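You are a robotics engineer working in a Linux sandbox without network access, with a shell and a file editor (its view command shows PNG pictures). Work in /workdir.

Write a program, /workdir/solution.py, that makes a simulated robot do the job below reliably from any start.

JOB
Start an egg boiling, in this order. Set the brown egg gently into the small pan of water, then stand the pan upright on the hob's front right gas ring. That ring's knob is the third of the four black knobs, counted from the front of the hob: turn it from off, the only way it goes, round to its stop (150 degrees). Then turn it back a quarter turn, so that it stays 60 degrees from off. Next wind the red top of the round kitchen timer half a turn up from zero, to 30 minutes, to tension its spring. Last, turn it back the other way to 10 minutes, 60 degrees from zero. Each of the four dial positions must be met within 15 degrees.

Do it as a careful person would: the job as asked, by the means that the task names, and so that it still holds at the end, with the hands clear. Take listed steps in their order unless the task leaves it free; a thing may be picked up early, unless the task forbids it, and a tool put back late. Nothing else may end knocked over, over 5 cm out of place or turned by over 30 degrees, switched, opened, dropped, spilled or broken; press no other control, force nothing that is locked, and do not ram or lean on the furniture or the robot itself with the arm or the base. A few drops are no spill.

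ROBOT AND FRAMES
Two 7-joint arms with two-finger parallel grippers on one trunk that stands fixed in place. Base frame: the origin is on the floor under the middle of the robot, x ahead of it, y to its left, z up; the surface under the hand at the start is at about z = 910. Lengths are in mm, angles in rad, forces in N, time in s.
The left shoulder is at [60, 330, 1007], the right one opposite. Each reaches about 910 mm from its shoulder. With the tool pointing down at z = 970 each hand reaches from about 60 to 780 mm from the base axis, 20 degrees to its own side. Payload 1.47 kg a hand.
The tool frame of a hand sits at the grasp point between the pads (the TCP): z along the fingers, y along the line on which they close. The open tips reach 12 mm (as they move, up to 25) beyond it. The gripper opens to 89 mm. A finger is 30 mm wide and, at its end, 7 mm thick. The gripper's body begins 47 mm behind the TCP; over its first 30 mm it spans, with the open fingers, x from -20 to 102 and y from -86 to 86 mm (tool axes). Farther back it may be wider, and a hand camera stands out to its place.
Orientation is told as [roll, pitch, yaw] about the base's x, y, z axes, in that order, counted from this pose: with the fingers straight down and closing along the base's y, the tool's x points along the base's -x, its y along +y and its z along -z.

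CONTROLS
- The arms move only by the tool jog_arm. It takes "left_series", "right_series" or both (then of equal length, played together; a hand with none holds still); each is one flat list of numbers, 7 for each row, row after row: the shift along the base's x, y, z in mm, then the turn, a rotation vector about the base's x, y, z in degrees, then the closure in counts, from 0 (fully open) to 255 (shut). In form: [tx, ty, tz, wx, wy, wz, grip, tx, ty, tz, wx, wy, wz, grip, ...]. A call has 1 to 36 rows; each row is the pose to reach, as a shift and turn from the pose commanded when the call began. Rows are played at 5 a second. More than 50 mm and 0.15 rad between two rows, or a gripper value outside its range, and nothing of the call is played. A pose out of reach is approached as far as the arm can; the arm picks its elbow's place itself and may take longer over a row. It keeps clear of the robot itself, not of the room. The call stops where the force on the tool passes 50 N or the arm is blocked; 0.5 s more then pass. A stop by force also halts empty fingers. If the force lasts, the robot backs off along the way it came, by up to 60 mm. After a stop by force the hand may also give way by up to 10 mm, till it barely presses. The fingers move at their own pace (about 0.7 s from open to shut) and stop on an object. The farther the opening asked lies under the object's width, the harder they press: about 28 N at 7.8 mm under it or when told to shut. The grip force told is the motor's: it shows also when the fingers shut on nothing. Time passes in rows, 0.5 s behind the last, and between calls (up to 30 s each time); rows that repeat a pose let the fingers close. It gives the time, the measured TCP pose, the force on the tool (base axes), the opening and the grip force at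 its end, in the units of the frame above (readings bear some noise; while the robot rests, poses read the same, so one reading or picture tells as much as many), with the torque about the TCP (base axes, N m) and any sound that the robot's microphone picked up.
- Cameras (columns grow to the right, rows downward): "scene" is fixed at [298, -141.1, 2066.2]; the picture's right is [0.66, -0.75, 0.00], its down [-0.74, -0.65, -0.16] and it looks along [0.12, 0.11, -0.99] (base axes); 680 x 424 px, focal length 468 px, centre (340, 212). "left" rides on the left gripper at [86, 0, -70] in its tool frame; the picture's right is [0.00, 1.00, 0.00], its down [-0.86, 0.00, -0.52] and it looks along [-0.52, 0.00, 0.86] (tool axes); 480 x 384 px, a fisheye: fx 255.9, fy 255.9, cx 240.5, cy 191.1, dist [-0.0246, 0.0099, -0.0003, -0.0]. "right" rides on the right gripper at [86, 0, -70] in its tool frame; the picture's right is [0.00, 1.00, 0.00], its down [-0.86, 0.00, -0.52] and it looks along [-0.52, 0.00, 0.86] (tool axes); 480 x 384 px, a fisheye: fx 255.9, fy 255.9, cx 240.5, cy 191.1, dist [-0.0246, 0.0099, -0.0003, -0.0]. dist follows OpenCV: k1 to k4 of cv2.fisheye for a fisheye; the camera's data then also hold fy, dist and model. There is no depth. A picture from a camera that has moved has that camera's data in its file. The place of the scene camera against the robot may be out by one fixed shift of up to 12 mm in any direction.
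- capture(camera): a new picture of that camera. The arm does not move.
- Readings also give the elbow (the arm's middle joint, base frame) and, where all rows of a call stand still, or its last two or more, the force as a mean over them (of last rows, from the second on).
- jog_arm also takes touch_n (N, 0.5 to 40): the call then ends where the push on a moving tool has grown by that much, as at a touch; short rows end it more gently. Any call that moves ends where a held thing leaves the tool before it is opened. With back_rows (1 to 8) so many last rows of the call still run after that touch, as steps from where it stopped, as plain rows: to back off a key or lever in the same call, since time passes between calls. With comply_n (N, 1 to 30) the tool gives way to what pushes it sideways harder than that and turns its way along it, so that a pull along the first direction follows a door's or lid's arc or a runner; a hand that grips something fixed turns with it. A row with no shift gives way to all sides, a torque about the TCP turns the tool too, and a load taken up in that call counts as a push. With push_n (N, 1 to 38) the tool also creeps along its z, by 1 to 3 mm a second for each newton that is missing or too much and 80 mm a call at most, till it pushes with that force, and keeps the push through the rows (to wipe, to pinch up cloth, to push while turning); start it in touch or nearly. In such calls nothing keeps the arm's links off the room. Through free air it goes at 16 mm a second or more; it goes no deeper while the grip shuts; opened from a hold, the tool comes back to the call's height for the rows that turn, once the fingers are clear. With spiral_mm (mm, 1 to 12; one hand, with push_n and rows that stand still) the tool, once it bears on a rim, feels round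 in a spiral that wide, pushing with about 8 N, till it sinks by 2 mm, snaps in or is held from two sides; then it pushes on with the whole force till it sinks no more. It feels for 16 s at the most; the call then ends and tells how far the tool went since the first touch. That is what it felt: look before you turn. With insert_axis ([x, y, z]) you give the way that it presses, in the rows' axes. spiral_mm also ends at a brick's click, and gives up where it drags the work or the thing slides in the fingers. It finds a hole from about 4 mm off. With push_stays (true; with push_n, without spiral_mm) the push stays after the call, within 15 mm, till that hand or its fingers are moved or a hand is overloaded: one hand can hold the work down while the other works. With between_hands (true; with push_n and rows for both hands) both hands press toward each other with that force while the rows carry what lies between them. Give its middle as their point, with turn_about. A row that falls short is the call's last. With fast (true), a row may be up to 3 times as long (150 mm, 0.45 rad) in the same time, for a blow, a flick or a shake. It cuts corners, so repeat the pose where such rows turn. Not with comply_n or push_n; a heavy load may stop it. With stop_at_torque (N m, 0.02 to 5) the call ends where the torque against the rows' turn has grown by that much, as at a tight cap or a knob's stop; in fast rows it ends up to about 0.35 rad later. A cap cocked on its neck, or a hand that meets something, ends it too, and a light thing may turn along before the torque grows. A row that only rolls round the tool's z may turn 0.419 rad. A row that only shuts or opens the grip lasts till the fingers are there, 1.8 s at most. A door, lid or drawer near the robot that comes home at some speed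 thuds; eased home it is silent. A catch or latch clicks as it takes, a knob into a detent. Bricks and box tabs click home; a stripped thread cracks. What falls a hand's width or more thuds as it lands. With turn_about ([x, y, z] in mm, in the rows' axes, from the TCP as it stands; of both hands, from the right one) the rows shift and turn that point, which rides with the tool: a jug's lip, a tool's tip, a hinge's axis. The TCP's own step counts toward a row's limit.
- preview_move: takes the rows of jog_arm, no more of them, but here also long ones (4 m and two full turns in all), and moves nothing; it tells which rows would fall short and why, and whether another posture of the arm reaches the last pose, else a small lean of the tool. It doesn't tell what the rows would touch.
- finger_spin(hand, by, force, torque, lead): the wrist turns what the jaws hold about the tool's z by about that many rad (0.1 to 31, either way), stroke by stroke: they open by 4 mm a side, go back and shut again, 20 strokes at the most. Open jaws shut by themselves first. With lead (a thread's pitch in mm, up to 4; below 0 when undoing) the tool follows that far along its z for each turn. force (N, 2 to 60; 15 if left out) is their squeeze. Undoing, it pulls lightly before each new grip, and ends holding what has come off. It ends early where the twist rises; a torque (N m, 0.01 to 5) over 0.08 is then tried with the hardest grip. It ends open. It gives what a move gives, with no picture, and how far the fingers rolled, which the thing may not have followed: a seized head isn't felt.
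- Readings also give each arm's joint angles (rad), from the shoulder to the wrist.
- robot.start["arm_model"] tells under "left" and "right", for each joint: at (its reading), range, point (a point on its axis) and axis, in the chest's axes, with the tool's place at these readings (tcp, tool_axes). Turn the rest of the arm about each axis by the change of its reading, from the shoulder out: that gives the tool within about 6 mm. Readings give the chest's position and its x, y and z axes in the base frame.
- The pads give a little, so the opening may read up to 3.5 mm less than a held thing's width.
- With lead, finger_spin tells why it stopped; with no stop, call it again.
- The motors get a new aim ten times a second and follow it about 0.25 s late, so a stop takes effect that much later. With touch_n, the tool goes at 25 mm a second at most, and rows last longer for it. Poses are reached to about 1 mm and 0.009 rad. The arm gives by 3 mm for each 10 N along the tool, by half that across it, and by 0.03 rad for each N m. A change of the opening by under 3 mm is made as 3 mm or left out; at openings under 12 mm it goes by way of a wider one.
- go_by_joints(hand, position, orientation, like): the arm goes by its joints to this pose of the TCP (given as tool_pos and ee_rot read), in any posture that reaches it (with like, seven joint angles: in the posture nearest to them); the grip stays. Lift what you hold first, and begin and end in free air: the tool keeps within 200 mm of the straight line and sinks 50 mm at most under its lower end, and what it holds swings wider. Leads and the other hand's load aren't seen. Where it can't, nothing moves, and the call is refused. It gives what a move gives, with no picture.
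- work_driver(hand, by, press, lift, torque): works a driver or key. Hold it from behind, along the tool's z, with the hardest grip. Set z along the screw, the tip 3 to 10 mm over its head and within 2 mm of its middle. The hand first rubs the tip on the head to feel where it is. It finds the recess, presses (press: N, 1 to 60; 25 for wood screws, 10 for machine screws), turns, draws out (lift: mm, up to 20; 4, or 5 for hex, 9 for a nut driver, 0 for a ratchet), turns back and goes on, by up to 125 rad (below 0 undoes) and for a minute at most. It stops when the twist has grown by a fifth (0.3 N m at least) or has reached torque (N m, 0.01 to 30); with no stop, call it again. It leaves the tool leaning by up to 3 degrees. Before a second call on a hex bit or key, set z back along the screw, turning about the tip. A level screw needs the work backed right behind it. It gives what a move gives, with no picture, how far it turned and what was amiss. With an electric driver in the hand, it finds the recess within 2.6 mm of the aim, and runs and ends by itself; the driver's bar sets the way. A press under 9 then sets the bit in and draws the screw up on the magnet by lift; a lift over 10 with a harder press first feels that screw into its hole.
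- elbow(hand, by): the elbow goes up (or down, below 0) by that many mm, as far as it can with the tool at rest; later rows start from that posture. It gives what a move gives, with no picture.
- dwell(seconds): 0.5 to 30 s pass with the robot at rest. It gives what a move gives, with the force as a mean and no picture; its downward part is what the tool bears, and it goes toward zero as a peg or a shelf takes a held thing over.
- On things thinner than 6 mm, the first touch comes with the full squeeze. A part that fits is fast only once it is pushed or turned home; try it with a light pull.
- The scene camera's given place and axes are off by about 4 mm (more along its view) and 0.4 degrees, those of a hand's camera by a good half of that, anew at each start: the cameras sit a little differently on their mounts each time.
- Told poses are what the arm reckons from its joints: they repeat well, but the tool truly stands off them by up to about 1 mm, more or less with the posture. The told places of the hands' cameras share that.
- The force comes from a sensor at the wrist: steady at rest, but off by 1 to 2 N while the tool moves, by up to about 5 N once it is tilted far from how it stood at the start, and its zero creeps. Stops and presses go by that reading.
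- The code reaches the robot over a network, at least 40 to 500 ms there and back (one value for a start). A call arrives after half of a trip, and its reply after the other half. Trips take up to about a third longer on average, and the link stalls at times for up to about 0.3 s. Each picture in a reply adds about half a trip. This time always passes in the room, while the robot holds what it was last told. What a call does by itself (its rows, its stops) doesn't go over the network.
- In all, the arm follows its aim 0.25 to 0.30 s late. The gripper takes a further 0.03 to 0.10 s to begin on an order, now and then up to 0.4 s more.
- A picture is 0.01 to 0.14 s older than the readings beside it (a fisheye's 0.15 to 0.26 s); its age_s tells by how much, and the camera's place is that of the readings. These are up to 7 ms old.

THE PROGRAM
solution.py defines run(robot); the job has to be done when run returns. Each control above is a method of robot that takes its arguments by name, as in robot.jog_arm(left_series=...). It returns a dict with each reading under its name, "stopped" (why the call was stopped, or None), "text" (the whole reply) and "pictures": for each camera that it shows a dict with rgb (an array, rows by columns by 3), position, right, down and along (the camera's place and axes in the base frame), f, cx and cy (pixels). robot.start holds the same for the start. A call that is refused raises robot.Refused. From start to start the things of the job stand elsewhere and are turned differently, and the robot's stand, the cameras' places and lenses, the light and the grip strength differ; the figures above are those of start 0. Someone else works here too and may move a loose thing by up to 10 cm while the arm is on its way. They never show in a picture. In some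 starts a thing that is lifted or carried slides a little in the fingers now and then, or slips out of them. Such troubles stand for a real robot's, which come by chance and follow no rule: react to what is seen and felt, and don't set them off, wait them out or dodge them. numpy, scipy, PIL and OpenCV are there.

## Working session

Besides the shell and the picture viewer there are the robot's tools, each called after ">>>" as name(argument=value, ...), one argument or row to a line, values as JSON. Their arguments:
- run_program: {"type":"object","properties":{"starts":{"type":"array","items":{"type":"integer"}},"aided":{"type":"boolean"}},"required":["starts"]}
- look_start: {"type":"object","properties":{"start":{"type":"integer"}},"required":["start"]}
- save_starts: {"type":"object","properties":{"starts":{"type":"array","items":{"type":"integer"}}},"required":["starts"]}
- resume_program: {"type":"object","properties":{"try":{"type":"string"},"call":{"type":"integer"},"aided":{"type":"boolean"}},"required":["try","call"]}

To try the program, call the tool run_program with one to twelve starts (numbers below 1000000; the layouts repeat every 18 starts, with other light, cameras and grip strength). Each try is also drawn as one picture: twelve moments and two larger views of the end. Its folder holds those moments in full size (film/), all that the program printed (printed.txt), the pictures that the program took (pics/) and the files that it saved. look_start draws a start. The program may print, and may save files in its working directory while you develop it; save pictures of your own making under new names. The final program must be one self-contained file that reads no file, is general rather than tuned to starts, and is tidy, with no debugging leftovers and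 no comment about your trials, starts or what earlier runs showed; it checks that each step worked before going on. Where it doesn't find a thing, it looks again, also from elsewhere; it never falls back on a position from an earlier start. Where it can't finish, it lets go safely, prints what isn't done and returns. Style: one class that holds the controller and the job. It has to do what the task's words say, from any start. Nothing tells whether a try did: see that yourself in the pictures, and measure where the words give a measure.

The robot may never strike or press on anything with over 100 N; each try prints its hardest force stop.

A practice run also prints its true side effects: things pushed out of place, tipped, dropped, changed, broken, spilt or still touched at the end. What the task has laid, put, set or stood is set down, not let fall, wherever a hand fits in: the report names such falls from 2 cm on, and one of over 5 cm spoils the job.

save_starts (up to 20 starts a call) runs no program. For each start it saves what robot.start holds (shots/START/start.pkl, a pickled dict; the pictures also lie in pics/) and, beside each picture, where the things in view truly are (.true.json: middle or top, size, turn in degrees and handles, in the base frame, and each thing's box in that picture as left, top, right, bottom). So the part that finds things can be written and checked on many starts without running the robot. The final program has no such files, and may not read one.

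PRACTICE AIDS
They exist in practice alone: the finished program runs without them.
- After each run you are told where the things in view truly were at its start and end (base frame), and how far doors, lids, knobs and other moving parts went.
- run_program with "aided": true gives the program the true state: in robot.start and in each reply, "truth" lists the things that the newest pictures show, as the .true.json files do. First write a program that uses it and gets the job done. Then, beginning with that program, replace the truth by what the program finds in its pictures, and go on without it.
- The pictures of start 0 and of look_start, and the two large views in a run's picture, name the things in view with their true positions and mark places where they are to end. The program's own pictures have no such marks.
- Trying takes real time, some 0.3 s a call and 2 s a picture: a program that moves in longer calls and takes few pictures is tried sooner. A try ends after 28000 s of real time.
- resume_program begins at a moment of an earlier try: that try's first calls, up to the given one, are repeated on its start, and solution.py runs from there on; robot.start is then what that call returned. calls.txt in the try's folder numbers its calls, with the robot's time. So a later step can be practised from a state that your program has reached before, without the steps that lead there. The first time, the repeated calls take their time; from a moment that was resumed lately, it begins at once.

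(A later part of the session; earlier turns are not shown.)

View /workdir/runs/036_start68/film.png

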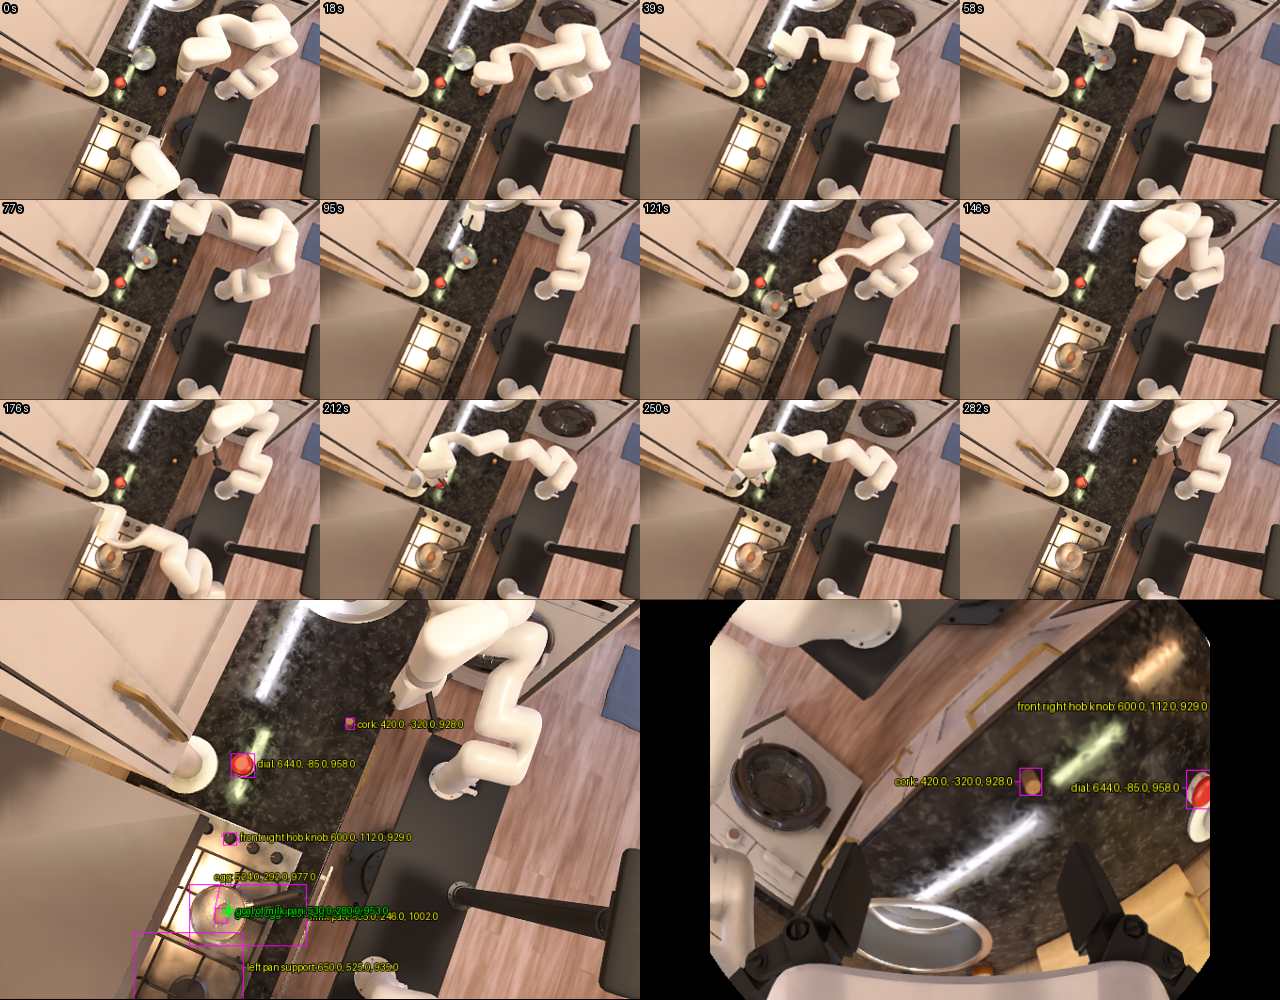

